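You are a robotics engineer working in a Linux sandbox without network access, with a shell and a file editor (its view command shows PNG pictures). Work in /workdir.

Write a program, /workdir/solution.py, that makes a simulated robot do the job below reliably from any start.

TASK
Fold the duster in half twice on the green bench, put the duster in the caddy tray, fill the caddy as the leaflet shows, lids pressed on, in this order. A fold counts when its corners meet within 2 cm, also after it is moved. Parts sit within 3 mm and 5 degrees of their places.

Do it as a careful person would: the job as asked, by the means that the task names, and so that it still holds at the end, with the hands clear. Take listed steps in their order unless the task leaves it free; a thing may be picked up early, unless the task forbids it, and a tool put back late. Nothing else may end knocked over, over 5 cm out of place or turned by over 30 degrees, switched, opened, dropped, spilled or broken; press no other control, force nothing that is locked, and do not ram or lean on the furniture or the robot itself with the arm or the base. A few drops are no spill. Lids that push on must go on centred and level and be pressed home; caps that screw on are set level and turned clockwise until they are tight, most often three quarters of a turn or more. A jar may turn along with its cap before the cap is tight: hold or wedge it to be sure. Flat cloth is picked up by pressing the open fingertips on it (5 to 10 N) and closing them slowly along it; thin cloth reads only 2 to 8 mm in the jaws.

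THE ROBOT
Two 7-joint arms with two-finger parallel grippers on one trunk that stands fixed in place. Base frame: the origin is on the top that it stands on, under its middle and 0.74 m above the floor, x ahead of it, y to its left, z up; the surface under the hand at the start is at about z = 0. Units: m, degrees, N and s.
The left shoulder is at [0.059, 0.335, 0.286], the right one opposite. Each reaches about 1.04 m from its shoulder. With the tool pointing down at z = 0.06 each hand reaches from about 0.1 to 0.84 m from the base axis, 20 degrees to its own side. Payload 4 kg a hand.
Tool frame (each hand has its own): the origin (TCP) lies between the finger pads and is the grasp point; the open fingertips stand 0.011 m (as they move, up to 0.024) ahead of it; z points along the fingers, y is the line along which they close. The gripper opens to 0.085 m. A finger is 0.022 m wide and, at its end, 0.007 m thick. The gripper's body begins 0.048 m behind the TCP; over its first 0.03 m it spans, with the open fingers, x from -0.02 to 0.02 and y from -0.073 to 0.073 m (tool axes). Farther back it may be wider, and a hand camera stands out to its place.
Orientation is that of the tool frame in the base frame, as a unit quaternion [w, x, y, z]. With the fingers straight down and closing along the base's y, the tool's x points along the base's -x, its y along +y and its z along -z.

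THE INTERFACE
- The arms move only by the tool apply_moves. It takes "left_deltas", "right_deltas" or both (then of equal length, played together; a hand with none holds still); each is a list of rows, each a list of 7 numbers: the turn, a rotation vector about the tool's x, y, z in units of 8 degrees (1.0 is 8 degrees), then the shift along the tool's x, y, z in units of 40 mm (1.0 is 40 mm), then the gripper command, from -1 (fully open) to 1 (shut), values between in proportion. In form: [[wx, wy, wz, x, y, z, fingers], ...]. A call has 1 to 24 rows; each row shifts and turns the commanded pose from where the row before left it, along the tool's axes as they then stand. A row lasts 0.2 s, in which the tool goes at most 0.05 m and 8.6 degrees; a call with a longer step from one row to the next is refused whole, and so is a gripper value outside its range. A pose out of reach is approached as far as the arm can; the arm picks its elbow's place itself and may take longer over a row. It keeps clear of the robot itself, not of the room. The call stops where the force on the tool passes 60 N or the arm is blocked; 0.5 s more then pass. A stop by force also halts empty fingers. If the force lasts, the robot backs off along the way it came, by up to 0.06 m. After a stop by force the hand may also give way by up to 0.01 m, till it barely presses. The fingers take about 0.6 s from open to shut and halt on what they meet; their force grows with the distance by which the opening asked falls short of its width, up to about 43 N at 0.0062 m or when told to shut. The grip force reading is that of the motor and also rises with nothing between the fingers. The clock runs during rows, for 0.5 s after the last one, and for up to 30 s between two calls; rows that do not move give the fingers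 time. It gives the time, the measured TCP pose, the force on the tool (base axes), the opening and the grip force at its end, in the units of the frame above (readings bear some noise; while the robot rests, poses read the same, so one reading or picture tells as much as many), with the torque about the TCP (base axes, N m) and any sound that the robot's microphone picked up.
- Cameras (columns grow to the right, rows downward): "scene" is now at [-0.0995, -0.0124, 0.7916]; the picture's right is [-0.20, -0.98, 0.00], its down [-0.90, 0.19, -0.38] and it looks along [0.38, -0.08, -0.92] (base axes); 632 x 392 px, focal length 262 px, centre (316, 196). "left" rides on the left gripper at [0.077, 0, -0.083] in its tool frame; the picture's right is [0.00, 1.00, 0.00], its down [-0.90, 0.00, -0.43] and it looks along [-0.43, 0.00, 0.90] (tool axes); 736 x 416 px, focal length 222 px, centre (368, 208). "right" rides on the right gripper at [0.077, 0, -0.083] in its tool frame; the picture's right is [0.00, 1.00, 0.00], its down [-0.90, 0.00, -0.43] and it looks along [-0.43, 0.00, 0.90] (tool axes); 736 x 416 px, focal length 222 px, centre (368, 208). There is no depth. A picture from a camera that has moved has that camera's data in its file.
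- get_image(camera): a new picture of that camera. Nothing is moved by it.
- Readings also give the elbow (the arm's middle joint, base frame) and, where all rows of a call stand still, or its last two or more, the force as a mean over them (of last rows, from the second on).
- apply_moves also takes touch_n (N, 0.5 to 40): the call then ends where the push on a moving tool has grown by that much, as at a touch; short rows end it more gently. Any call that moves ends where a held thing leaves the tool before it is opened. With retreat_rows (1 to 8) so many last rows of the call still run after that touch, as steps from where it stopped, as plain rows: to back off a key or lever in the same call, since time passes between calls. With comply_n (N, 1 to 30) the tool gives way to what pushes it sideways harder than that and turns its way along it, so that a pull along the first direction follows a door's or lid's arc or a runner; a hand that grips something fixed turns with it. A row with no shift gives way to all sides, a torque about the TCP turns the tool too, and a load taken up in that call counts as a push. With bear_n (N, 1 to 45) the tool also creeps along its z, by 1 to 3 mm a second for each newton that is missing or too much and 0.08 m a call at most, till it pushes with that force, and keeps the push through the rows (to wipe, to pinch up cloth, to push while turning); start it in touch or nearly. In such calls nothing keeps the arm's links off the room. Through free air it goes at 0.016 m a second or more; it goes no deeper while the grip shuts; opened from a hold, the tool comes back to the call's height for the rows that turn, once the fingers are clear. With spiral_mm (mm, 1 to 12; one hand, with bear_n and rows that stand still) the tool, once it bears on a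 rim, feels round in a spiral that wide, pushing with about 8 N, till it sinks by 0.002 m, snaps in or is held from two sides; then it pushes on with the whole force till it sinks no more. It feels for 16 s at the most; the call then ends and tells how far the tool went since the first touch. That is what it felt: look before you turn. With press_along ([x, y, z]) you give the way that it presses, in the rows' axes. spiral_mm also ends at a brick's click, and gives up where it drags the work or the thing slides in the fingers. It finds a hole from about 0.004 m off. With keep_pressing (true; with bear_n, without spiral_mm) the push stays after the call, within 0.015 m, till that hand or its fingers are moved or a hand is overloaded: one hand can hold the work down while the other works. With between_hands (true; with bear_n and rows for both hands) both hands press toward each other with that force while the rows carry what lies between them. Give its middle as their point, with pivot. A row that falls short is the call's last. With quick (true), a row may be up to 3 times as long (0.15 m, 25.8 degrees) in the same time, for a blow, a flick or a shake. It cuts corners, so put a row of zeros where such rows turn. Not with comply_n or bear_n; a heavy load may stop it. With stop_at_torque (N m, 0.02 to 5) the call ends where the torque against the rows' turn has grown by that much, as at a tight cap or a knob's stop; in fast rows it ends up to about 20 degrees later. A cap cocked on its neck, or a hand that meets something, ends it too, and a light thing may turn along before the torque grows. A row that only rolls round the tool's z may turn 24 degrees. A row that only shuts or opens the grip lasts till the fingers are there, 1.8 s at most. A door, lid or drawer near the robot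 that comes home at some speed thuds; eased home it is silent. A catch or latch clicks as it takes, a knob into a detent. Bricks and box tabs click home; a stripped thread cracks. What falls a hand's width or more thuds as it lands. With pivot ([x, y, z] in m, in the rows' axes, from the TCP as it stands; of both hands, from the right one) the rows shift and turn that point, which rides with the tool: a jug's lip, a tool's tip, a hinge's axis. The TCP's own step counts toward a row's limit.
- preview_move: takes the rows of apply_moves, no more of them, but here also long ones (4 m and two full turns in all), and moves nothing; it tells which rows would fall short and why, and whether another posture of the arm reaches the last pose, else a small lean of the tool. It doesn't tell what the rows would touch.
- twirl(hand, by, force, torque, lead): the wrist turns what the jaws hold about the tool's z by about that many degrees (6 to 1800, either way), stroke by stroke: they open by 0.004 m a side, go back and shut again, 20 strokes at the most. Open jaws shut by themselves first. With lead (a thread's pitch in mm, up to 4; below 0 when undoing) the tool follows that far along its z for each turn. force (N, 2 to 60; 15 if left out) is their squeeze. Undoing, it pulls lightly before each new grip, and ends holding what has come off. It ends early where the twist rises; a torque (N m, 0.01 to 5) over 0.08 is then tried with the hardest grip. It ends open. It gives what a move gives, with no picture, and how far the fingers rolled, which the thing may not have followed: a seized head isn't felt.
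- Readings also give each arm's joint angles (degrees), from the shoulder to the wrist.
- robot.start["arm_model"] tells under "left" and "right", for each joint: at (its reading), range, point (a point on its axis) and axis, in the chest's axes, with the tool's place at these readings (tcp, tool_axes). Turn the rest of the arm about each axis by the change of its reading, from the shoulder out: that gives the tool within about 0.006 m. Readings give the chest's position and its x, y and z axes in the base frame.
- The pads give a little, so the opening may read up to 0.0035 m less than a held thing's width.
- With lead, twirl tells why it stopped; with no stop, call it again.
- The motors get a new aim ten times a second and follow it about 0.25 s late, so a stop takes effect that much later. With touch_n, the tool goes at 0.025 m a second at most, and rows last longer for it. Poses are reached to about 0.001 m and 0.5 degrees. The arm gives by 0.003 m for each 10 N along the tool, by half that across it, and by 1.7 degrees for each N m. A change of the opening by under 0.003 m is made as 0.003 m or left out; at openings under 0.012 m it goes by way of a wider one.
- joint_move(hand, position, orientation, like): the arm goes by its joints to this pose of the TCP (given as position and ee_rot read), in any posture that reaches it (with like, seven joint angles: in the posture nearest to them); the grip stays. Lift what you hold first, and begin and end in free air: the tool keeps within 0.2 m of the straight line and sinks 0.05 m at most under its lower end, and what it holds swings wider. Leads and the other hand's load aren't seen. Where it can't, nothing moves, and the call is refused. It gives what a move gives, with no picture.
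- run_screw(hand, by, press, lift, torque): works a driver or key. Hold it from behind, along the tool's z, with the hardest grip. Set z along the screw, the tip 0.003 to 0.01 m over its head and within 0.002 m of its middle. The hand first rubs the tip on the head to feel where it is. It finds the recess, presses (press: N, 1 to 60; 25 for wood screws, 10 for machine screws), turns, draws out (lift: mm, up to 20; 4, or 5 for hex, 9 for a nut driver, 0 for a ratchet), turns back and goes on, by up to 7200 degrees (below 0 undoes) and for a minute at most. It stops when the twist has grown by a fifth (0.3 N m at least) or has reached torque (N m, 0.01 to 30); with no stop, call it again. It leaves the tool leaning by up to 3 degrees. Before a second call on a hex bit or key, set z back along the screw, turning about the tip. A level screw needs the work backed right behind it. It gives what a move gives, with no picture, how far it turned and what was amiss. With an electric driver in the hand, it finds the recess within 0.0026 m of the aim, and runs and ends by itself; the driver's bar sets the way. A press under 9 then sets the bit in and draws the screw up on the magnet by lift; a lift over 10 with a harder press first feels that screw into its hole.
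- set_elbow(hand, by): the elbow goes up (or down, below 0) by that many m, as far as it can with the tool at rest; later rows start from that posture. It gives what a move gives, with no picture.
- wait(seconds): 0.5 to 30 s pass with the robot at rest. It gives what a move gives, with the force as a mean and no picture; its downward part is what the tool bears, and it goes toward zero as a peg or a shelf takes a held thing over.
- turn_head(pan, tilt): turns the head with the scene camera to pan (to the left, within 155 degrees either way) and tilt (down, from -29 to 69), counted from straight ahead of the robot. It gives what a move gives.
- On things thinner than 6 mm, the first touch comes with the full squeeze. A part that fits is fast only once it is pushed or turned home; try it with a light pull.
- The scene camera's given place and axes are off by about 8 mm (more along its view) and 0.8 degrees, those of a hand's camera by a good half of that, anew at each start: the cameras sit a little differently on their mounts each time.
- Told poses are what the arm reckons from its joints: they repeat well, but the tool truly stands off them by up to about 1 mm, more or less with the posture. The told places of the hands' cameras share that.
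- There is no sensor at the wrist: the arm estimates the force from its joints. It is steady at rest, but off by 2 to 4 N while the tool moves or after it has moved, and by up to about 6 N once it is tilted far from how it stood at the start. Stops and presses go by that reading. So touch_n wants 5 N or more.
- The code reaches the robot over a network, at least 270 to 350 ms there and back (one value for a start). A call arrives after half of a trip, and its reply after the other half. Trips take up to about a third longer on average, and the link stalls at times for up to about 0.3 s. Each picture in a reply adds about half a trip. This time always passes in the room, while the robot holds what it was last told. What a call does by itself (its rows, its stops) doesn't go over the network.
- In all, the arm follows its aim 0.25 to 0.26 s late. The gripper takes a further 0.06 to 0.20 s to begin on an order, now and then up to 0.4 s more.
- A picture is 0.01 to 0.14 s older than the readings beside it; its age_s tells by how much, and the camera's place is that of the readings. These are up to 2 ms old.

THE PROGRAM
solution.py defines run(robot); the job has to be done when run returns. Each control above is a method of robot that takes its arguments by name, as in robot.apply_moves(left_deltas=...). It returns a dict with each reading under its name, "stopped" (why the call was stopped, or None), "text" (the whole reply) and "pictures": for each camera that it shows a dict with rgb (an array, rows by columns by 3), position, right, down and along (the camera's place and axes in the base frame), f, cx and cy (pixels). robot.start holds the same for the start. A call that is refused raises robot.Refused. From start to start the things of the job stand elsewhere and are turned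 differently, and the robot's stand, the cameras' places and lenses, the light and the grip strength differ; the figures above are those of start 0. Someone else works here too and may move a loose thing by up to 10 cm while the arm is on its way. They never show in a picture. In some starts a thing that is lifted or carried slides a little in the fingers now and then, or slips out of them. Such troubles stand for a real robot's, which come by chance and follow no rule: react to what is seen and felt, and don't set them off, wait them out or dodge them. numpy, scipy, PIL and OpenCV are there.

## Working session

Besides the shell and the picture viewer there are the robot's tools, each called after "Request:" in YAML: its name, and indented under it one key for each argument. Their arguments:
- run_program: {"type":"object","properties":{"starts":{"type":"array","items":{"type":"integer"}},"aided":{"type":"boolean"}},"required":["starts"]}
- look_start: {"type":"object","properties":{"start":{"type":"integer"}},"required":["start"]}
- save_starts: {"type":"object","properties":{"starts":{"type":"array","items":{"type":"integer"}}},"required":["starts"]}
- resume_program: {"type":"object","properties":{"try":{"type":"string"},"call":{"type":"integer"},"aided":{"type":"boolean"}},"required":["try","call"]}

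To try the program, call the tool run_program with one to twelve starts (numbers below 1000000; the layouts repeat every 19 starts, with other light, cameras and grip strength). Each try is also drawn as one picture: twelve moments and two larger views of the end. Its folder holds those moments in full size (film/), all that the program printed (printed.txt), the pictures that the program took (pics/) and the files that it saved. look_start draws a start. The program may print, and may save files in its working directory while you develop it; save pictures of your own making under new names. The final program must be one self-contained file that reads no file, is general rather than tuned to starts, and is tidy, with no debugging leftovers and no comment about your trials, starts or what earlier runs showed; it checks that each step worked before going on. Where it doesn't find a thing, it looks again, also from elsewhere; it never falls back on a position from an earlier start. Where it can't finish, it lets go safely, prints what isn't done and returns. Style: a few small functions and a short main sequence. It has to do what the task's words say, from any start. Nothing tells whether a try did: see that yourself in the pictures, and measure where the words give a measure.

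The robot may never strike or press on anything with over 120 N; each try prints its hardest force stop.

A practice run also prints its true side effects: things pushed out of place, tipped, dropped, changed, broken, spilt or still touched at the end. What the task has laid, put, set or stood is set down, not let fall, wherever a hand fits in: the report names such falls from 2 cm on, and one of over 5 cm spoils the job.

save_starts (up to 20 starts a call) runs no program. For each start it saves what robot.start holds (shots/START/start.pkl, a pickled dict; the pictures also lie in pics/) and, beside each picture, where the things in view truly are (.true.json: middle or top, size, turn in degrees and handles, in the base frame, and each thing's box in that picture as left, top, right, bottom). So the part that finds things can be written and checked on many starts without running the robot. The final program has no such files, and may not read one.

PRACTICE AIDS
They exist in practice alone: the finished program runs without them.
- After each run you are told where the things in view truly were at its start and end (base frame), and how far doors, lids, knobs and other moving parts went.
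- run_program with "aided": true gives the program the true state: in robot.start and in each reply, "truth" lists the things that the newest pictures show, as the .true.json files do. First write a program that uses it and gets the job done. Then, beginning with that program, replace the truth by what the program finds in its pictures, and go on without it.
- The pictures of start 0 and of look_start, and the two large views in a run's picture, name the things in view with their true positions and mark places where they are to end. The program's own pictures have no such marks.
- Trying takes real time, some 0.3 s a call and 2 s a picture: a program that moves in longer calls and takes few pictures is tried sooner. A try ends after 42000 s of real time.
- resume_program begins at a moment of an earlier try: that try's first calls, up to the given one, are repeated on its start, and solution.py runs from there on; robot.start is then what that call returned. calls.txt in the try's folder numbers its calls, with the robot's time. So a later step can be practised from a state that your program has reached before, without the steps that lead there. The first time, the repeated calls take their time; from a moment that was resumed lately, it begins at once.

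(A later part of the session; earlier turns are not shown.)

```bash
cd /workdir && cat dev/replay.py dev/why.py
```

```text
# replay.py RUNDIR... : play a run's own solution.py against its recorded replies; dumps in-hand and after-put looks
import sys,os,glob,pickle,types,cv2,numpy as np,tempfile; sys.path.insert(0,'/workdir/dev')
from rec import calls
class Done(BaseException): pass
class Replay:
    class Refused(Exception): pass
    def __init__(s,run):
        s.c=calls(run); s.start=dict(s.c[0][2],pictures={}); s.k=0; f=sorted(f for f in glob.glob(run+'/pics/*.png') if '/000_' not in f); s.files=iter(f[len(f)-sum(c[0]=='get_image' for c in s.c):])
    def __getattr__(s,n):
        def f(**kw):
            s.k+=1
            if s.k>=len(s.c) or s.c[s.k][0]!=n: print('diverged' if s.k<len(s.c) else 'end',s.k,file=sys.stderr); raise Done
            d=dict(s.c[s.k][2]); d['pictures']={c:dict(m,rgb=cv2.imread(next(s.files))[:,:,::-1]) for c,m in d['cams'].items()} if n=='get_image' else {}
            return d
        return f
for run in map(os.path.abspath,sys.argv[1:]):
    os.chdir(tempfile.mkdtemp()); m=types.ModuleType('sol'); sys.modules['sol']=m; ns=m.__dict__; exec(open(run+'/solution.py').read(),ns); out=[]; last={}
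    look,cg,la=ns['look'],ns['check_grip'],ns['look_at']
    def look2(rig,c): last['p']=look(rig,c); return last['p']
    def pack(rig,part,**k):
        p=last['p']; t=ns['truth_of'](rig,part,part.middle(part.frame))
        out.append(dict(k,name=part.name,n=rig.robot.n,tool=rig.tool('right'),truth=t,caddy=rig.room.caddy,pic=(p.rgb.astype(np.float16),p.camera,p.focal,p.centre,p.free)))
    def cg2(rig,move):
        g=move.grip.copy()
        try: cg(rig,move)
        finally: pack(rig,move.part,kind='held',grip=g,home=move.homeward)
    def la2(rig,part,spreads):
        f=part.frame.copy()
        try: la(rig,part,spreads)
        finally: pack(rig,part,kind='put' if spreads[3]==.05 else 'pre',frame=f)
    ns.update(look=look2,check_grip=cg2,look_at=la2,print=lambda *a,**k:None)
    try: ns['run'](Replay(run))
    except Done: pass
    pickle.dump(out,open('/workdir/dev/dumps/'+os.path.basename(run)+'.pkl','wb')); print(run,len(out),flush=True)
def why(rig,hand,frames):
    arm=rig.arms[hand]
    for k,f in enumerate(frames):
        q=arm.postures(f)
        if not len(q): log('  frame',k,'no IK'); continue
        centres,radii=rig.body(hand,q); other=HANDS[hand=='left']
        o,orad=rig.body(other,rig.joints(other)[None])
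        room=(rig.room.distance(centres)-radii); 
        D=norm(centres[:,:,None]-o[0][None,None])-radii[None,:,None]-orad[None,None]
        i=np.argmax(np.minimum(rig.clearance(hand,q),arm.slack(q)/300))
        a,b=np.unravel_index(D[i].argmin(),D[i].shape)
        log('  frame',k,f[:3,3],'n',len(q),'clear',rig.clearance(hand,q)[i],'slack',arm.slack(q)[i],'room',room[i].min(),int(room[i].argmin()),'other',D[i].min(),int(a),int(b),centres[i,a],o[0,b],np.degrees(q[i]).round())
_travel=Rig.travel
def _tr(self,hand,*frames,**k):
    try: return _travel(self,hand,*frames,**k)
    except Trouble:
        why(self,hand,frames); raise
Rig.travel=_tr
def why_trace(rig,h,rows,alone):
    arm=rig.arms[h]; q=arm.postures(rows[0])
    if not len(q): return log('  ',h,'no IK at start')
    alive=np.ones(len(q),bool)
    for k,f in enumerate(rows):
        m,reached=arm.solve(f,q,6); cl=rig.clearance(h,m,alone); sl=arm.slack(m); jump=np.abs(m-q).max(1)
        ok=alive&reached&(cl>-.002)&(sl>0)&(jump<.45)
        if not ok.any():
            i=np.flatnonzero(alive)[np.argmax(np.minimum(cl,sl/300)[alive])]; c,r=rig.body(h,m[i][None]); room=rig.room.distance(c[0])-r
            return log('  ',h,'dies at row',k,'of',len(rows),f[:3,3],'alive',alive.sum(),'reached',reached[i],'clear',cl[i],'room',room.min(),int(room.argmin()),'slack',sl[i],'jump',jump[i],np.degrees(m[i]).round())
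        alive,q=ok,m
    log('  ',h,'ok',alive.sum())
_pp=Rig.paired_postures
def _ppw(self,paths):
    r=_pp(self,paths)
    if not r:
        for h,rows in zip(HANDS,rough_rows(*(paths[h] for h in HANDS))): why_trace(self,h,rows,HANDS)
    return r
Rig.paired_postures=_ppw
def here_why(rig):
    for h in HANDS:
        q=rig.joints(h)[None]; c,r=rig.body(h,q); room=rig.room.distance(c[0])-r
        log('  HERE',h,np.degrees(q[0]).round(),'clear',rig.clearance(h,q)[0],'room',room.min(),int(room.argmin()),c[0,room.argmin()],'own',rig.own_gaps(c,r)[0],'slack',rig.arms[h].slack(q)[0])
_why=why
def why(rig,*a): here_why(rig); _why(rig,*a)
_sr=Rig.swing_route
def _srw(self,hand,q,goals):
    r=_sr(self,hand,q,goals)
    if not r and len(goals): log('  no swing',hand,np.degrees(goals[0]).round(),self.clearance(hand,np.linspace(q,goals[0],12)).round(3)); here_why(self)
    return r
Rig.swing_route=_srw
```

```bash
cd /workdir && cat > dev/t_replan.py <<'EOF'
# t_replan.py RUNDIR CALL : replay to the plan_move at that call and save the rig's state
import sys,os,glob,pickle,types,cv2,numpy as np,tempfile; sys.path.insert(0,'/workdir/dev')
run,call=os.path.abspath(sys.argv[1]),int(sys.argv[2]); sys.argv=sys.argv[:1]
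from replay import *
os.chdir(tempfile.mkdtemp()); m=types.ModuleType('sol'); sys.modules['sol']=m; ns=m.__dict__; exec(open(run+'/solution.py').read(),ns)
pm=ns['plan_move']
def pm2(rig,part):
    if rig.robot.n>=call:
        pickle.dump(dict(start=rig.robot.start,state={k:v for k,v in rig.state.items() if k!='pictures'},room=(rig.room.board,rig.room.caddy,rig.room.leaflet),frames=[p.frame for p in rig.parts],k=rig.parts.index(part),opening=rig.opening),open(f'/workdir/dev/dumps/plan_{os.path.basename(run)}_{call}.pk','wb')); raise Done
    return pm(rig,part)
ns.update(plan_move=pm2,print=lambda *a,**k:None)
try: ns['run'](Replay(run))
except Done: pass
EOF
(python3 dev/t_replan.py runs/039_start339 174 & python3 dev/t_replan.py runs/039_start324 211; wait); cat > dev/t_plan2.py <<'EOF'
import sys,time,pickle; sys.path.insert(0,'/workdir/dev')
from off import *
ns=load_src('/workdir/dev/why.py'); globals().update({k:v for k,v in ns.items() if k[:2]!='__'})
def load(f):
    d=pickle.load(open(f,'rb'))
    class S: start=d['start']
    rig=Rig(S); rig.state=d['state']; rig.room=Room(*d['room']); rig.parts=leaflet_parts(); rig.opening=d['opening']
    for p,F in zip(rig.parts,d['frames']): p.frame=F
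    return rig,rig.parts[d['k']]
if __name__=='__main__':
    rig,p=load(sys.argv[1]); print(p.name,p.middle(p.frame),rig.room.leaflet,np.degrees(rig.joints('right')))
    for stops in range(4):
        t=time.time(); n=0
        for move,path in itertools.islice(options(rig,p,stops,iter(range(150))),6):
            rig.opening[HAND]=move.opening; t1=time.time(); way=rig.way(HAND,path,[p]); n+=1
            print(stops,'opt',p.middle(move.goal).round(3),round(angle_between(move.goal[:3,2],Z)),'pitch',round(angle_between(path[1][:3,2],-Z)),'way',bool(way),round(time.time()-t1,1))
            if way: sys.exit()
        print(stops,n,round(time.time()-t,1))
EOF
python3 dev/t_plan2.py dev/dumps/plan_039_start339_174.pk | cut -c1-220
```

```text
cleaner bottle [ 0.45555327 -0.44663791  0.01494285] (np.float64(-0.21999999999999967), np.float64(0.23000000000000034)) [-158.1  -47.7 -112.7  108.6  128.2  -61.    37.7]
0 0 0.4
[    4]   no swing right [-29.0, 69.0, -22.0, 49.0, 9.0, 108.0, 162.0] [0.07, 0.05, -0.01, -0.073, -0.128, -0.11, -0.2, -0.207, -0.154, -0.075, -0.029, 0.04]
[    4]   HERE left [-40.0, 25.0, -22.0, 93.0, -10.0, 80.0, -48.0] clear 0.1034 room 0.1034 11 [0.3738, 0.493, 0.5765] own 0.2303 slack 32.2
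[    4]   HERE right [-158.0, -48.0, -113.0, 109.0, 128.0, -61.0, 38.0] clear 0.0517 room 0.0634 6 [0.347, -0.1994, 0.5645] own 0.2246 slack 8.9
1 opt [ 0.455 -0.446  0.041] 0 pitch 45 way False 1.8
[    7]   no swing right [-11.0, 69.0, 31.0, 51.0, 154.0, -111.0, 7.0] [0.07, 0.043, 0.016, 0.032, 0.04, 0.016, -0.056, -0.105, -0.122, -0.101, -0.046, 0.042]
[    7]   HERE left [-40.0, 25.0, -22.0, 93.0, -10.0, 80.0, -48.0] clear 0.1034 room 0.1034 11 [0.3738, 0.493, 0.5765] own 0.2303 slack 32.2
[    7]   HERE right [-158.0, -48.0, -113.0, 109.0, 128.0, -61.0, 38.0] clear 0.0517 room 0.0634 6 [0.347, -0.1994, 0.5645] own 0.2246 slack 8.9
1 opt [ 0.455 -0.446  0.041] 0 pitch 45 way False 1.8
[   11]   no swing right [-25.0, 68.0, -10.0, 49.0, 1.0, 108.0, -12.0] [0.07, 0.049, -0.011, -0.083, -0.116, -0.121, -0.221, -0.232, -0.172, -0.096, -0.031, 0.04]
[   11]   HERE left [-40.0, 25.0, -22.0, 93.0, -10.0, 80.0, -48.0] clear 0.1034 room 0.1034 11 [0.3738, 0.493, 0.5765] own 0.2303 slack 32.2
[   11]   HERE right [-158.0, -48.0, -113.0, 109.0, 128.0, -61.0, 38.0] clear 0.0517 room 0.0634 6 [0.347, -0.1994, 0.5645] own 0.2246 slack 8.9
1 opt [ 0.455 -0.446  0.041] 0 pitch 45 way False 1.9
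[   14]   no swing right [-22.0, 67.0, -1.0, 49.0, -5.0, 108.0, -8.0] [0.07, 0.048, -0.011, -0.089, -0.118, -0.14, -0.225, -0.235, -0.176, -0.099, -0.034, 0.04]
[   14]   HERE left [-40.0, 25.0, -22.0, 93.0, -10.0, 80.0, -48.0] clear 0.1034 room 0.1034 11 [0.3738, 0.493, 0.5765] own 0.2303 slack 32.2
[   14]   HERE right [-158.0, -48.0, -113.0, 109.0, 128.0, -61.0, 38.0] clear 0.0517 room 0.0634 6 [0.347, -0.1994, 0.5645] own 0.2246 slack 8.9
1 opt [ 0.455 -0.446  0.041] 0 pitch 45 way False 1.8
[   17]   no swing right [-29.0, 69.0, -22.0, 48.0, 9.0, 109.0, 162.0] [0.07, 0.05, -0.011, -0.075, -0.131, -0.111, -0.202, -0.209, -0.155, -0.077, -0.03, 0.039]
[   17]   HERE left [-40.0, 25.0, -22.0, 93.0, -10.0, 80.0, -48.0] clear 0.1034 room 0.1034 11 [0.3738, 0.493, 0.5765] own 0.2303 slack 32.2
[   17]   HERE right [-158.0, -48.0, -113.0, 109.0, 128.0, -61.0, 38.0] clear 0.0517 room 0.0634 6 [0.347, -0.1994, 0.5645] own 0.2246 slack 8.9
1 opt [ 0.455 -0.446  0.041] 0 pitch 45 way False 1.9
[   20]   no swing right [-21.0, 48.0, -1.0, 70.0, -4.0, 92.0, -8.0] [0.07, 0.061, 0.012, -0.038, -0.115, -0.098, -0.133, -0.167, -0.13, -0.063, 0.007, 0.06]
[   20]   HERE left [-40.0, 25.0, -22.0, 93.0, -10.0, 80.0, -48.0] clear 0.1034 room 0.1034 11 [0.3738, 0.493, 0.5765] own 0.2303 slack 32.2
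[   20]   HERE right [-158.0, -48.0, -113.0, 109.0, 128.0, -61.0, 38.0] clear 0.0517 room 0.0634 6 [0.347, -0.1994, 0.5645] own 0.2246 slack 8.9
[   22]   no swing right [-21.0, 52.0, -1.0, 72.0, -4.0, 85.0, -8.0] [0.07, 0.061, 0.015, -0.033, -0.104, -0.083, -0.136, -0.169, -0.126, -0.057, 0.009, 0.053]
[   22]   HERE left [-40.0, 25.0, -22.0, 93.0, -10.0, 80.0, -48.0] clear 0.1034 room 0.1034 11 [0.3738, 0.493, 0.5765] own 0.2303 slack 32.2
[   22]   HERE right [-158.0, -48.0, -113.0, 109.0, 128.0, -61.0, 38.0] clear 0.0517 room 0.0634 6 [0.347, -0.1994, 0.5645] own 0.2246 slack 8.9
[   24]   no swing right [-21.0, 48.0, -1.0, 70.0, -4.0, 92.0, -8.0] [0.052, 0.075, 0.034, -0.017, -0.093, -0.082, -0.115, -0.149, -0.118, -0.054, 0.01, 0.06]
[   24]   HERE left [-40.0, 25.0, -22.0, 93.0, -10.0, 80.0, -48.0] clear 0.1034 room 0.1034 11 [0.3738, 0.493, 0.5765] own 0.2303 slack 32.2
[   24]   HERE right [-158.0, -48.0, -113.0, 109.0, 128.0, -61.0, 38.0] clear 0.0517 room 0.0634 6 [0.347, -0.1994, 0.5645] own 0.2246 slack 8.9
[   26]   no swing right [-21.0, 48.0, -1.0, 70.0, -4.0, 92.0, -8.0] [0.042, -0.011, -0.029, -0.083, -0.147, -0.117, -0.158, -0.198, -0.156, -0.079, -0.0, 0.06]
[   26]   HERE left [-40.0, 25.0, -22.0, 93.0, -10.0, 80.0, -48.0] clear 0.1034 room 0.1034 11 [0.3738, 0.493, 0.5765] own 0.2303 slack 32.2
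[   26]   HERE right [-158.0, -48.0, -113.0, 109.0, 128.0, -61.0, 38.0] clear 0.0517 room 0.0634 6 [0.347, -0.1994, 0.5645] own 0.2246 slack 8.9
1 opt [ 0.455 -0.446  0.041] 0 pitch 30 way False 7.6
1 6 25.6
2 opt [ 0.455 -0.446  0.015] 90 pitch 0 way True 0.0
```

```bash
cd /workdir && cat > /tmp/e.py <<'EOF'
import sys; sys.path.insert(0,'/workdir/dev')
from ed import *
sub('30_rig','''        for margin, attempt in itertools.product((0.025, 0.008), range(0, 400, 2)):
            goal = goals[attempt // 2 % min(4, len(goals))]
            middle = (q + goal) / 2 + np.radians([0, -15, 0, -10, 0, 0, 0])
            vias = [np.clip(middle + side * (goal - q) + rng.normal(0, 0.15 + attempt / 500, 7), arm.low + 0.2, arm.high - 0.2)
                    for side in ([0] if attempt < 100 else [-0.4, 0.4])]
            if all(clear(a, b, margin) for a, b in zip([q, *vias], [*vias, goal])):
                return [*vias, goal]
        return None
''','''        for margin in (0.025, 0.008):
            trees = [[q]], [[goal] for goal in goals[:8]]    # routes that lead away from either end
            for attempt in range(500):
                middle = q + rng.random() * (goals[attempt % len(goals[:8])] - q) + np.radians([0, -15, 0, 0, 0, 0, 0])
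                via = np.clip(middle + rng.normal(0, 0.15 + attempt / 700, 7), arm.low + 0.2, arm.high - 0.2)
                if self.clearance(hand, via[None])[0] > margin:
                    nearest = [sorted(tree, key=lambda route: len(route) + 2 * norm(route[-1] - via))[:2] for tree in trees]
                    out, back = (next((route + [via] for route in routes if clear(route[-1], via, margin)), None) for routes in nearest)
                    if out and back:
                        return out[1:-1] + back[::-1]
                    if out or back:
                        trees[not out].append(out or back)
        return None
''')
sub('55_parts','''[(0.044, 0.03, ALL_ROUND)])''','''
                [(0.044, 0.03, ALL_ROUND), (0.012, 0.03, ALL_ROUND), (0.074, 0.018, ALL_ROUND)])''','pose((0.070, y, 0.018)), \n','pose((0.070, y, 0.018)),\n')
sub('60_plan','''        dead_ends = []
''','''        dead_ends = [frame] if stops and norm(level(part.middle(frame) - spot)) < 0.04 and tilt else []
''')
EOF
python3 /tmp/e.py; python3 dev/t_plan2.py dev/dumps/plan_039_start339_174.pk | cut -c1-220;  python3 dev/t_plan2.py dev/dumps/plan_039_start324_211.pk | cut -c1-220; (python3 dev/t_plan.py 0 1 2 3 4 5 6 7 8 > /tmp/a.txt & python3 dev/t_plan.py 9 10 11 12 13 14 15 16 18 > /tmp/b.txt; wait); cat /tmp/a.txt /tmp/b.txt | grep -v "^\[" | cut -c1-270
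```

```text
cleaner bottle [ 0.45555327 -0.44663791  0.01494285] (np.float64(-0.21999999999999967), np.float64(0.23000000000000034)) [-158.1  -47.7 -112.7  108.6  128.2  -61.    37.7]
0 0 1.4
1 opt [ 0.455 -0.446  0.041] 0 pitch 45 way True 1.0
oil bottle [ 0.2442225  -0.71105966  0.01498934] (np.float64(-0.32499999999999973), np.float64(0.12500000000000025)) [-21.4   3.2 -40.  131.3   2.5  46.3 -20.2]
0 0 1.2
1 0 1.2
2 0 11.8
3 0 12.0
0 total 223 brown tin 5s 25>0 p3>22 t5; black lid 6s 25>0 p5>30 t4; oil 8s 90>90 p45>45 t12; oil 5s 90>0 p33>60 t5; oil 3s 0>0 p0>0 t17; cleaner 5s 90>0 p30>60 t9; cleaner 3s 0>0 p0>0 t12; brush 3s 15>0 p34>45 t22; knob 6s 97>97 p7>7 t4; knob 4s 97>0 p37>60 t13
1 total 113 brown tin 4s 23>0 p8>15 t5; brown lid 2s 0>0 p30>30 t3; oil 6s 90>0 p30>60 t7; brush 1s 0>0 p22>22 t18
2 total 140 black tin 4s 22>0 p8>30 t8; oil 6s 90>0 p30>60 t10; brush 3s 18>0 p18>0 t5; knob 6s 97>97 p7>7 t4; knob 4s 97>0 p37>60 t3
3 total 127 oil 7s 90>0 p30>60 t9; oil 3s 0>0 p0>0 t12; cleaner 5s 90>0 p30>60 t5; cleaner 3s 0>0 p0>0 t13; brush 1s 0>0 p45>45 t4
4 total 152 oil 6s 90>0 p30>60 t5; cream 6s 90>0 p30>60 t4; brush 1s 0>0 p22>22 t17; knob 5s 97>97 p7>7 t4; knob 4s 97>0 p37>60 t11; knob 2s 0>0 p0>0 t12
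5 total 171 black tin 4s 22>0 p8>30 t4; cleaner 8s 90>90 p21>15 t9; cleaner 5s 90>0 p30>60 t6; cream 6s 90>0 p30>60 t7; cream 3s 0>0 p0>0 t11; brush 3s 15>0 p17>30 t5; knob 6s 97>97 p7>7 t4; knob 4s 97>0 p37>60 t3
6 total 140 black lid 5s 24>0 p21>45 t9; black lid 2s 0>0 p0>0 t14; oil 5s 90>0 p30>60 t15; brush 2s 87>0 p27>60 t3
7 total 104 brown tin 5s 23>0 p8>15 t5; cream 6s 90>0 p30>60 t9
8 total 147 cleaner 3s 0>0 p0>0 t12; cream 6s 90>0 p30>60 t17; brush 3s 87>87 p33>33 t5; brush 2s 87>0 p27>60 t4; brush 1s 0>0 p0>0 t13
9 total 118 cream 6s 90>0 p30>60 t4; brush 2s 14>0 p48>60 t4; brush 1s 0>0 p0>0 t12
10 total 124 black tin 4s 26>0 p11>15 t4; brown lid 5s 22>0 p15>30 t7; oil 6s 90>0 p30>60 t10; knob 2s 0>0 p15>15 t10
11 total 110 brown lid 2s 0>0 p30>30 t3; oil 6s 90>0 p30>60 t5; cream 3s 0>0 p0>0 t14; brush 1s 0>0 p45>45 t12
12 total 159 oil 5s 90>0 p30>60 t6; oil 3s 0>0 p0>0 t17; cleaner 6s 90>0 p30>60 t9; cream 6s 90>0 p30>60 t4; knob 6s 97>97 p7>7 t4; knob 4s 97>0 p37>60 t3
13 total 151 cream 11s 90>90 p45>45 t11; cream 5s 90>0 p33>60 t10; knob 6s 97>97 p7>7 t15; knob 4s 97>0 p37>60 t3
14 total 145 oil 6s 90>0 p30>60 t5; brush 3s 13>0 p17>30 t9; knob 6s 97>97 p7>7 t4; knob 4s 97>0 p52>45 t20
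15 total 162 brown lid 5s 18>0 p27>45 t4; oil 6s 90>0 p30>60 t13; brush 2s 87>0 p27>60 t10; knob 6s 97>97 p38>38 t5; knob 4s 97>0 p37>60 t5
16 total 147 brown tin 4s 27>0 p5>22 t5; oil 2s 0>0 p15>15 t18; cleaner 6s 90>0 p30>60 t13; brush 3s 23>0 p21>15 t4; knob 6s 97>97 p7>7 t4; knob 4s 97>0 p37>60 t3
18 total 122 oil 6s 90>0 p30>60 t8; oil 3s 0>0 p0>0 t12; brush 3s 18>0 p27>45 t14
```

```bash
cd /workdir && cat > /tmp/p.py <<'EOF'
import sys; sys.path.insert(0,'/workdir/dev')
from t_plan2 import *
rig,p=load('dev/dumps/plan_039_start324_211.pk'); print(p.frame.round(2))
p.frame = p.frame @ spun(bearing(p.frame[2, :2]))
P=picks_of(rig,p); print(len(P))
for cost,m,spin in P[:40]:
    pick=p.frame@m.grip; rig.opening[HAND]=m.opening
    tr=rig.traces(HAND,rough_rows([m.backed(pick),pick,shifted(pick,.02*Z)])[0],[p])[0]
    print(round(cost,1),round(m.grip[2,3],3),pick[:3,2].round(2),pick[:3,0].round(2),len(tr))
EOF
python3 /tmp/p.py | head -50
```

```text
[[ 0.53  0.12  0.84  0.21]
 [ 0.82  0.19 -0.54 -0.69]
 [-0.22  0.97  0.    0.01]
 [ 0.    0.    0.    1.  ]]
10
6.0 0.004 [ 0.42 -0.27 -0.87] [-0.73  0.47 -0.5 ] 27
6.2 0.008 [ 0.08 -0.35 -0.93] [-0.85  0.47 -0.25] 24
6.4 0.006 [ 0.42 -0.27 -0.87] [-0.73  0.47 -0.5 ] 26
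6.4 0.007 [ 0.08 -0.35 -0.93] [-0.85  0.47 -0.25] 22
6.5 0.002 [ 0.42 -0.27 -0.87] [-0.73  0.47 -0.5 ] 27
7.3 0.008 [ 0.08 -0.35 -0.93] [ 0.85 -0.47  0.25] 28
7.4 0.007 [ 0.08 -0.35 -0.93] [ 0.85 -0.47  0.25] 31
7.9 -0.003 [ 0.42 -0.27 -0.87] [-0.73  0.47 -0.5 ] 26
8.4 0.002 [ 0.08 -0.35 -0.93] [-0.85  0.47 -0.25] 21
8.9 0.002 [ 0.08 -0.35 -0.93] [ 0.85 -0.47  0.25] 30
```

```bash
cd /workdir && cat > /tmp/p.py <<'EOF'
import sys; sys.path.insert(0,'/workdir/dev')
from t_plan2 import *
rig,p=load('dev/dumps/plan_039_start324_211.pk')
_pl=playable
def pl(rig,m):
    r=_pl(rig,m); print(p.middle(p.frame)[:2].round(2),'>',p.middle(m.goal).round(2),round(bearing(m.goal[:3,2])),bool(r),end=' | '); 
    if not r and not hasattr(pl,'n'):
        pl.n=1; pick,place=m.part.frame@m.grip,m.goal@m.grip
        why_trace(rig,HAND,rough_rows([m.backed(pick), pick, *carry_path(rig, m, pick), place, m.backed(place)])[0],[p])
    return r
ns['playable']=pl
print(np.round(free_spots(rig,p),2).tolist())
print(next(options(rig,p,2,iter(range(30))),None))
EOF
python3 /tmp/p.py | cut -c1-2500
```

```text
[[0.21, -0.66, 0.0], [0.31, -0.66, 0.0], [0.25, -0.56, 0.0], [0.35, -0.56, 0.0], [0.41, -0.66, 0.0], [0.45, -0.56, 0.0], [0.51, -0.66, 0.0]]
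[ 0.24 -0.71] > [ 0.21 -0.66  0.01] -30 False | [    2]    right dies at row 9 of 22 [0.2184, -0.6896, 0.2273] alive 13 reached True clear -0.0058 room -0.0058 44 slack 18.2227 jump 0.1291 [-14.0, 5.0, 53.0, 124.0, -0.0, 32.0, -145.0]
[ 0.24 -0.71] > [ 0.21 -0.66  0.01] -30 False | [ 0.24 -0.71] > [ 0.21 -0.66  0.01] -120 False | [ 0.24 -0.71] > [ 0.21 -0.66  0.01] -150 False | [ 0.24 -0.71] > [ 0.21 -0.66  0.01] -120 False | [ 0.24 -0.71] > [ 0.21 -0.66  0.01] -30 False | [ 0.24 -0.71] > [ 0.21 -0.66  0.01] -30 False | [ 0.24 -0.71] > [ 0.21 -0.66  0.01] 0 False | [ 0.24 -0.71] > [ 0.21 -0.66  0.01] -120 False | [ 0.24 -0.71] > [ 0.21 -0.66  0.01] -150 False | [ 0.24 -0.71] > [ 0.21 -0.66  0.01] -90 False | [ 0.24 -0.71] > [ 0.21 -0.66  0.01] -150 False | [ 0.24 -0.71] > [ 0.31 -0.66  0.01] -30 False | [ 0.24 -0.71] > [ 0.31 -0.66  0.01] -60 False | [ 0.24 -0.71] > [ 0.31 -0.66  0.01] -30 False | [ 0.24 -0.71] > [ 0.31 -0.66  0.01] -90 False | [ 0.24 -0.71] > [ 0.31 -0.66  0.01] -60 False | [ 0.24 -0.71] > [ 0.31 -0.66  0.01] -90 False | [ 0.24 -0.71] > [ 0.31 -0.66  0.01] -120 False | [ 0.24 -0.71] > [ 0.31 -0.66  0.01] -30 False | [ 0.24 -0.71] > [ 0.31 -0.66  0.01] -30 False | [ 0.24 -0.71] > [ 0.31 -0.66  0.01] -120 False | [ 0.24 -0.71] > [ 0.31 -0.66  0.01] -150 False | [ 0.24 -0.71] > [ 0.31 -0.66  0.01] -60 False | [ 0.24 -0.71] > [ 0.25 -0.56  0.01] 30 False | [ 0.24 -0.71] > [ 0.25 -0.56  0.01] 30 False | [ 0.24 -0.71] > [ 0.25 -0.56  0.01] -150 False | [ 0.24 -0.71] > [ 0.25 -0.56  0.01] -150 False | [ 0.24 -0.71] > [ 0.25 -0.56  0.01] 180 False | [ 0.24 -0.71] > [ 0.25 -0.56  0.01] 30 False | None
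```

```bash
cd /workdir && cat > /tmp/e.py <<'EOF'
import sys; sys.path.insert(0,'/workdir/dev')
from ed import *
sub('60_plan','''    for top in np.arange(0.03, 0.25, 0.015):
        path = [raised(frame, top) for frame in (start, midway, end)]
        rows = spaced([np.array(path)], 0.05, 25, ease=False)[0]
        if rig.gaps(apply(rows, balls[:, :3]), balls[:, 3], [move.part]).min() > 0.011:
            break
    return [*path, end]
''','''    rows = spaced([np.array([start, midway, end])], 0.05, 25, ease=False)[0]

    def gaps(top):
        return rig.gaps(apply(np.array([raised(row, top) for row in rows]), balls[:, :3]), balls[:, 3], [move.part])

    wanted = np.minimum(gaps(0.21) - 0.001, 0.011)
    top = next(top for top in np.linspace(0.03, 0.21, 13) if (gaps(top) > wanted).all())
    return [*(raised(frame, top) for frame in (start, midway, end)), end]
''')
EOF
python3 /tmp/e.py; python3 dev/t_plan2.py dev/dumps/plan_039_start324_211.pk | cut -c1-220; sed -i 's/,90,yaw,E)/,90,yaw)/; s/,90,90,E)/,90,90)/' /tmp/u.py; python3 /tmp/u.py a | grep -v "^\["| cut -c1-250
```

```text
oil bottle [ 0.2442225  -0.71105966  0.01498934] (np.float64(-0.32499999999999973), np.float64(0.12500000000000025)) [-21.4   3.2 -40.  131.3   2.5  46.3 -20.2]
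0 0 1.2
1 0 1.2
2 opt [ 0.206 -0.657  0.014] 90 pitch 21 way True 0.1
1 oil bottle (-0.123, -0.554) 60 5 11s>90 h7 p21>15 [-0.16 -0.5 ] 5s>0 h52 p30>60 [-0.12 -0.5 ] 3s>0 h56 p15>15 [ 0.07 -0.05]
1 oil bottle (-0.123, -0.554) 150 48 6s>0 h56 p45>45 [-0.14 -0.5 ] 2s>0 h56 p15>15 [ 0.07 -0.05]
1 oil bottle (-0.123, -0.554) 240 10 5s>0 h83 p30>60 [-0.08 -0.5 ] 3s>0 h56 p15>15 [ 0.07 -0.05]
1 oil bottle (-0.123, -0.554) 330 29 11s>90 h8 p15>15 [-0.1 -0.5] 6s>0 h50 p30>60 [-0.06 -0.5 ] 3s>0 h56 p15>15 [ 0.07 -0.05]
1 oil bottle (-0.123, -0.568) 90 0 FAIL 5s
1 oil bottle (-0.123, -0.5579999999999999) 90 0 FAIL 5s
1 oil bottle (-0.123, -0.5479999999999999) 90 2 8s>90 h74 p30>0 [-0.16 -0.5 ] 6s>0 h52 p30>60 [-0.2 -0.5] 2s>0 h56 p15>15 [ 0.07 -0.05]
1 oil bottle (-0.123, -0.5379999999999999) 90 2 8s>90 h74 p30>0 [-0.16 -0.5 ] 7s>0 h52 p30>60 [-0.2 -0.5] 2s>0 h56 p15>15 [ 0.07 -0.05]
1 oil bottle (-0.123, -0.5229999999999999) 90 52 5s>0 h84 p33>60 [-0.16 -0.5 ] 3s>0 h56 p15>15 [ 0.07 -0.05]
```

```bash
cd /workdir && sed -i "s/EX\['n'\]>15/EX['n']>20/" dev/exp16.py; bash dev/build.sh dev/notes.py dev/exp16.py
```

```text
DUPLICATES ['overview', 'fill_caddy', 'run']
```

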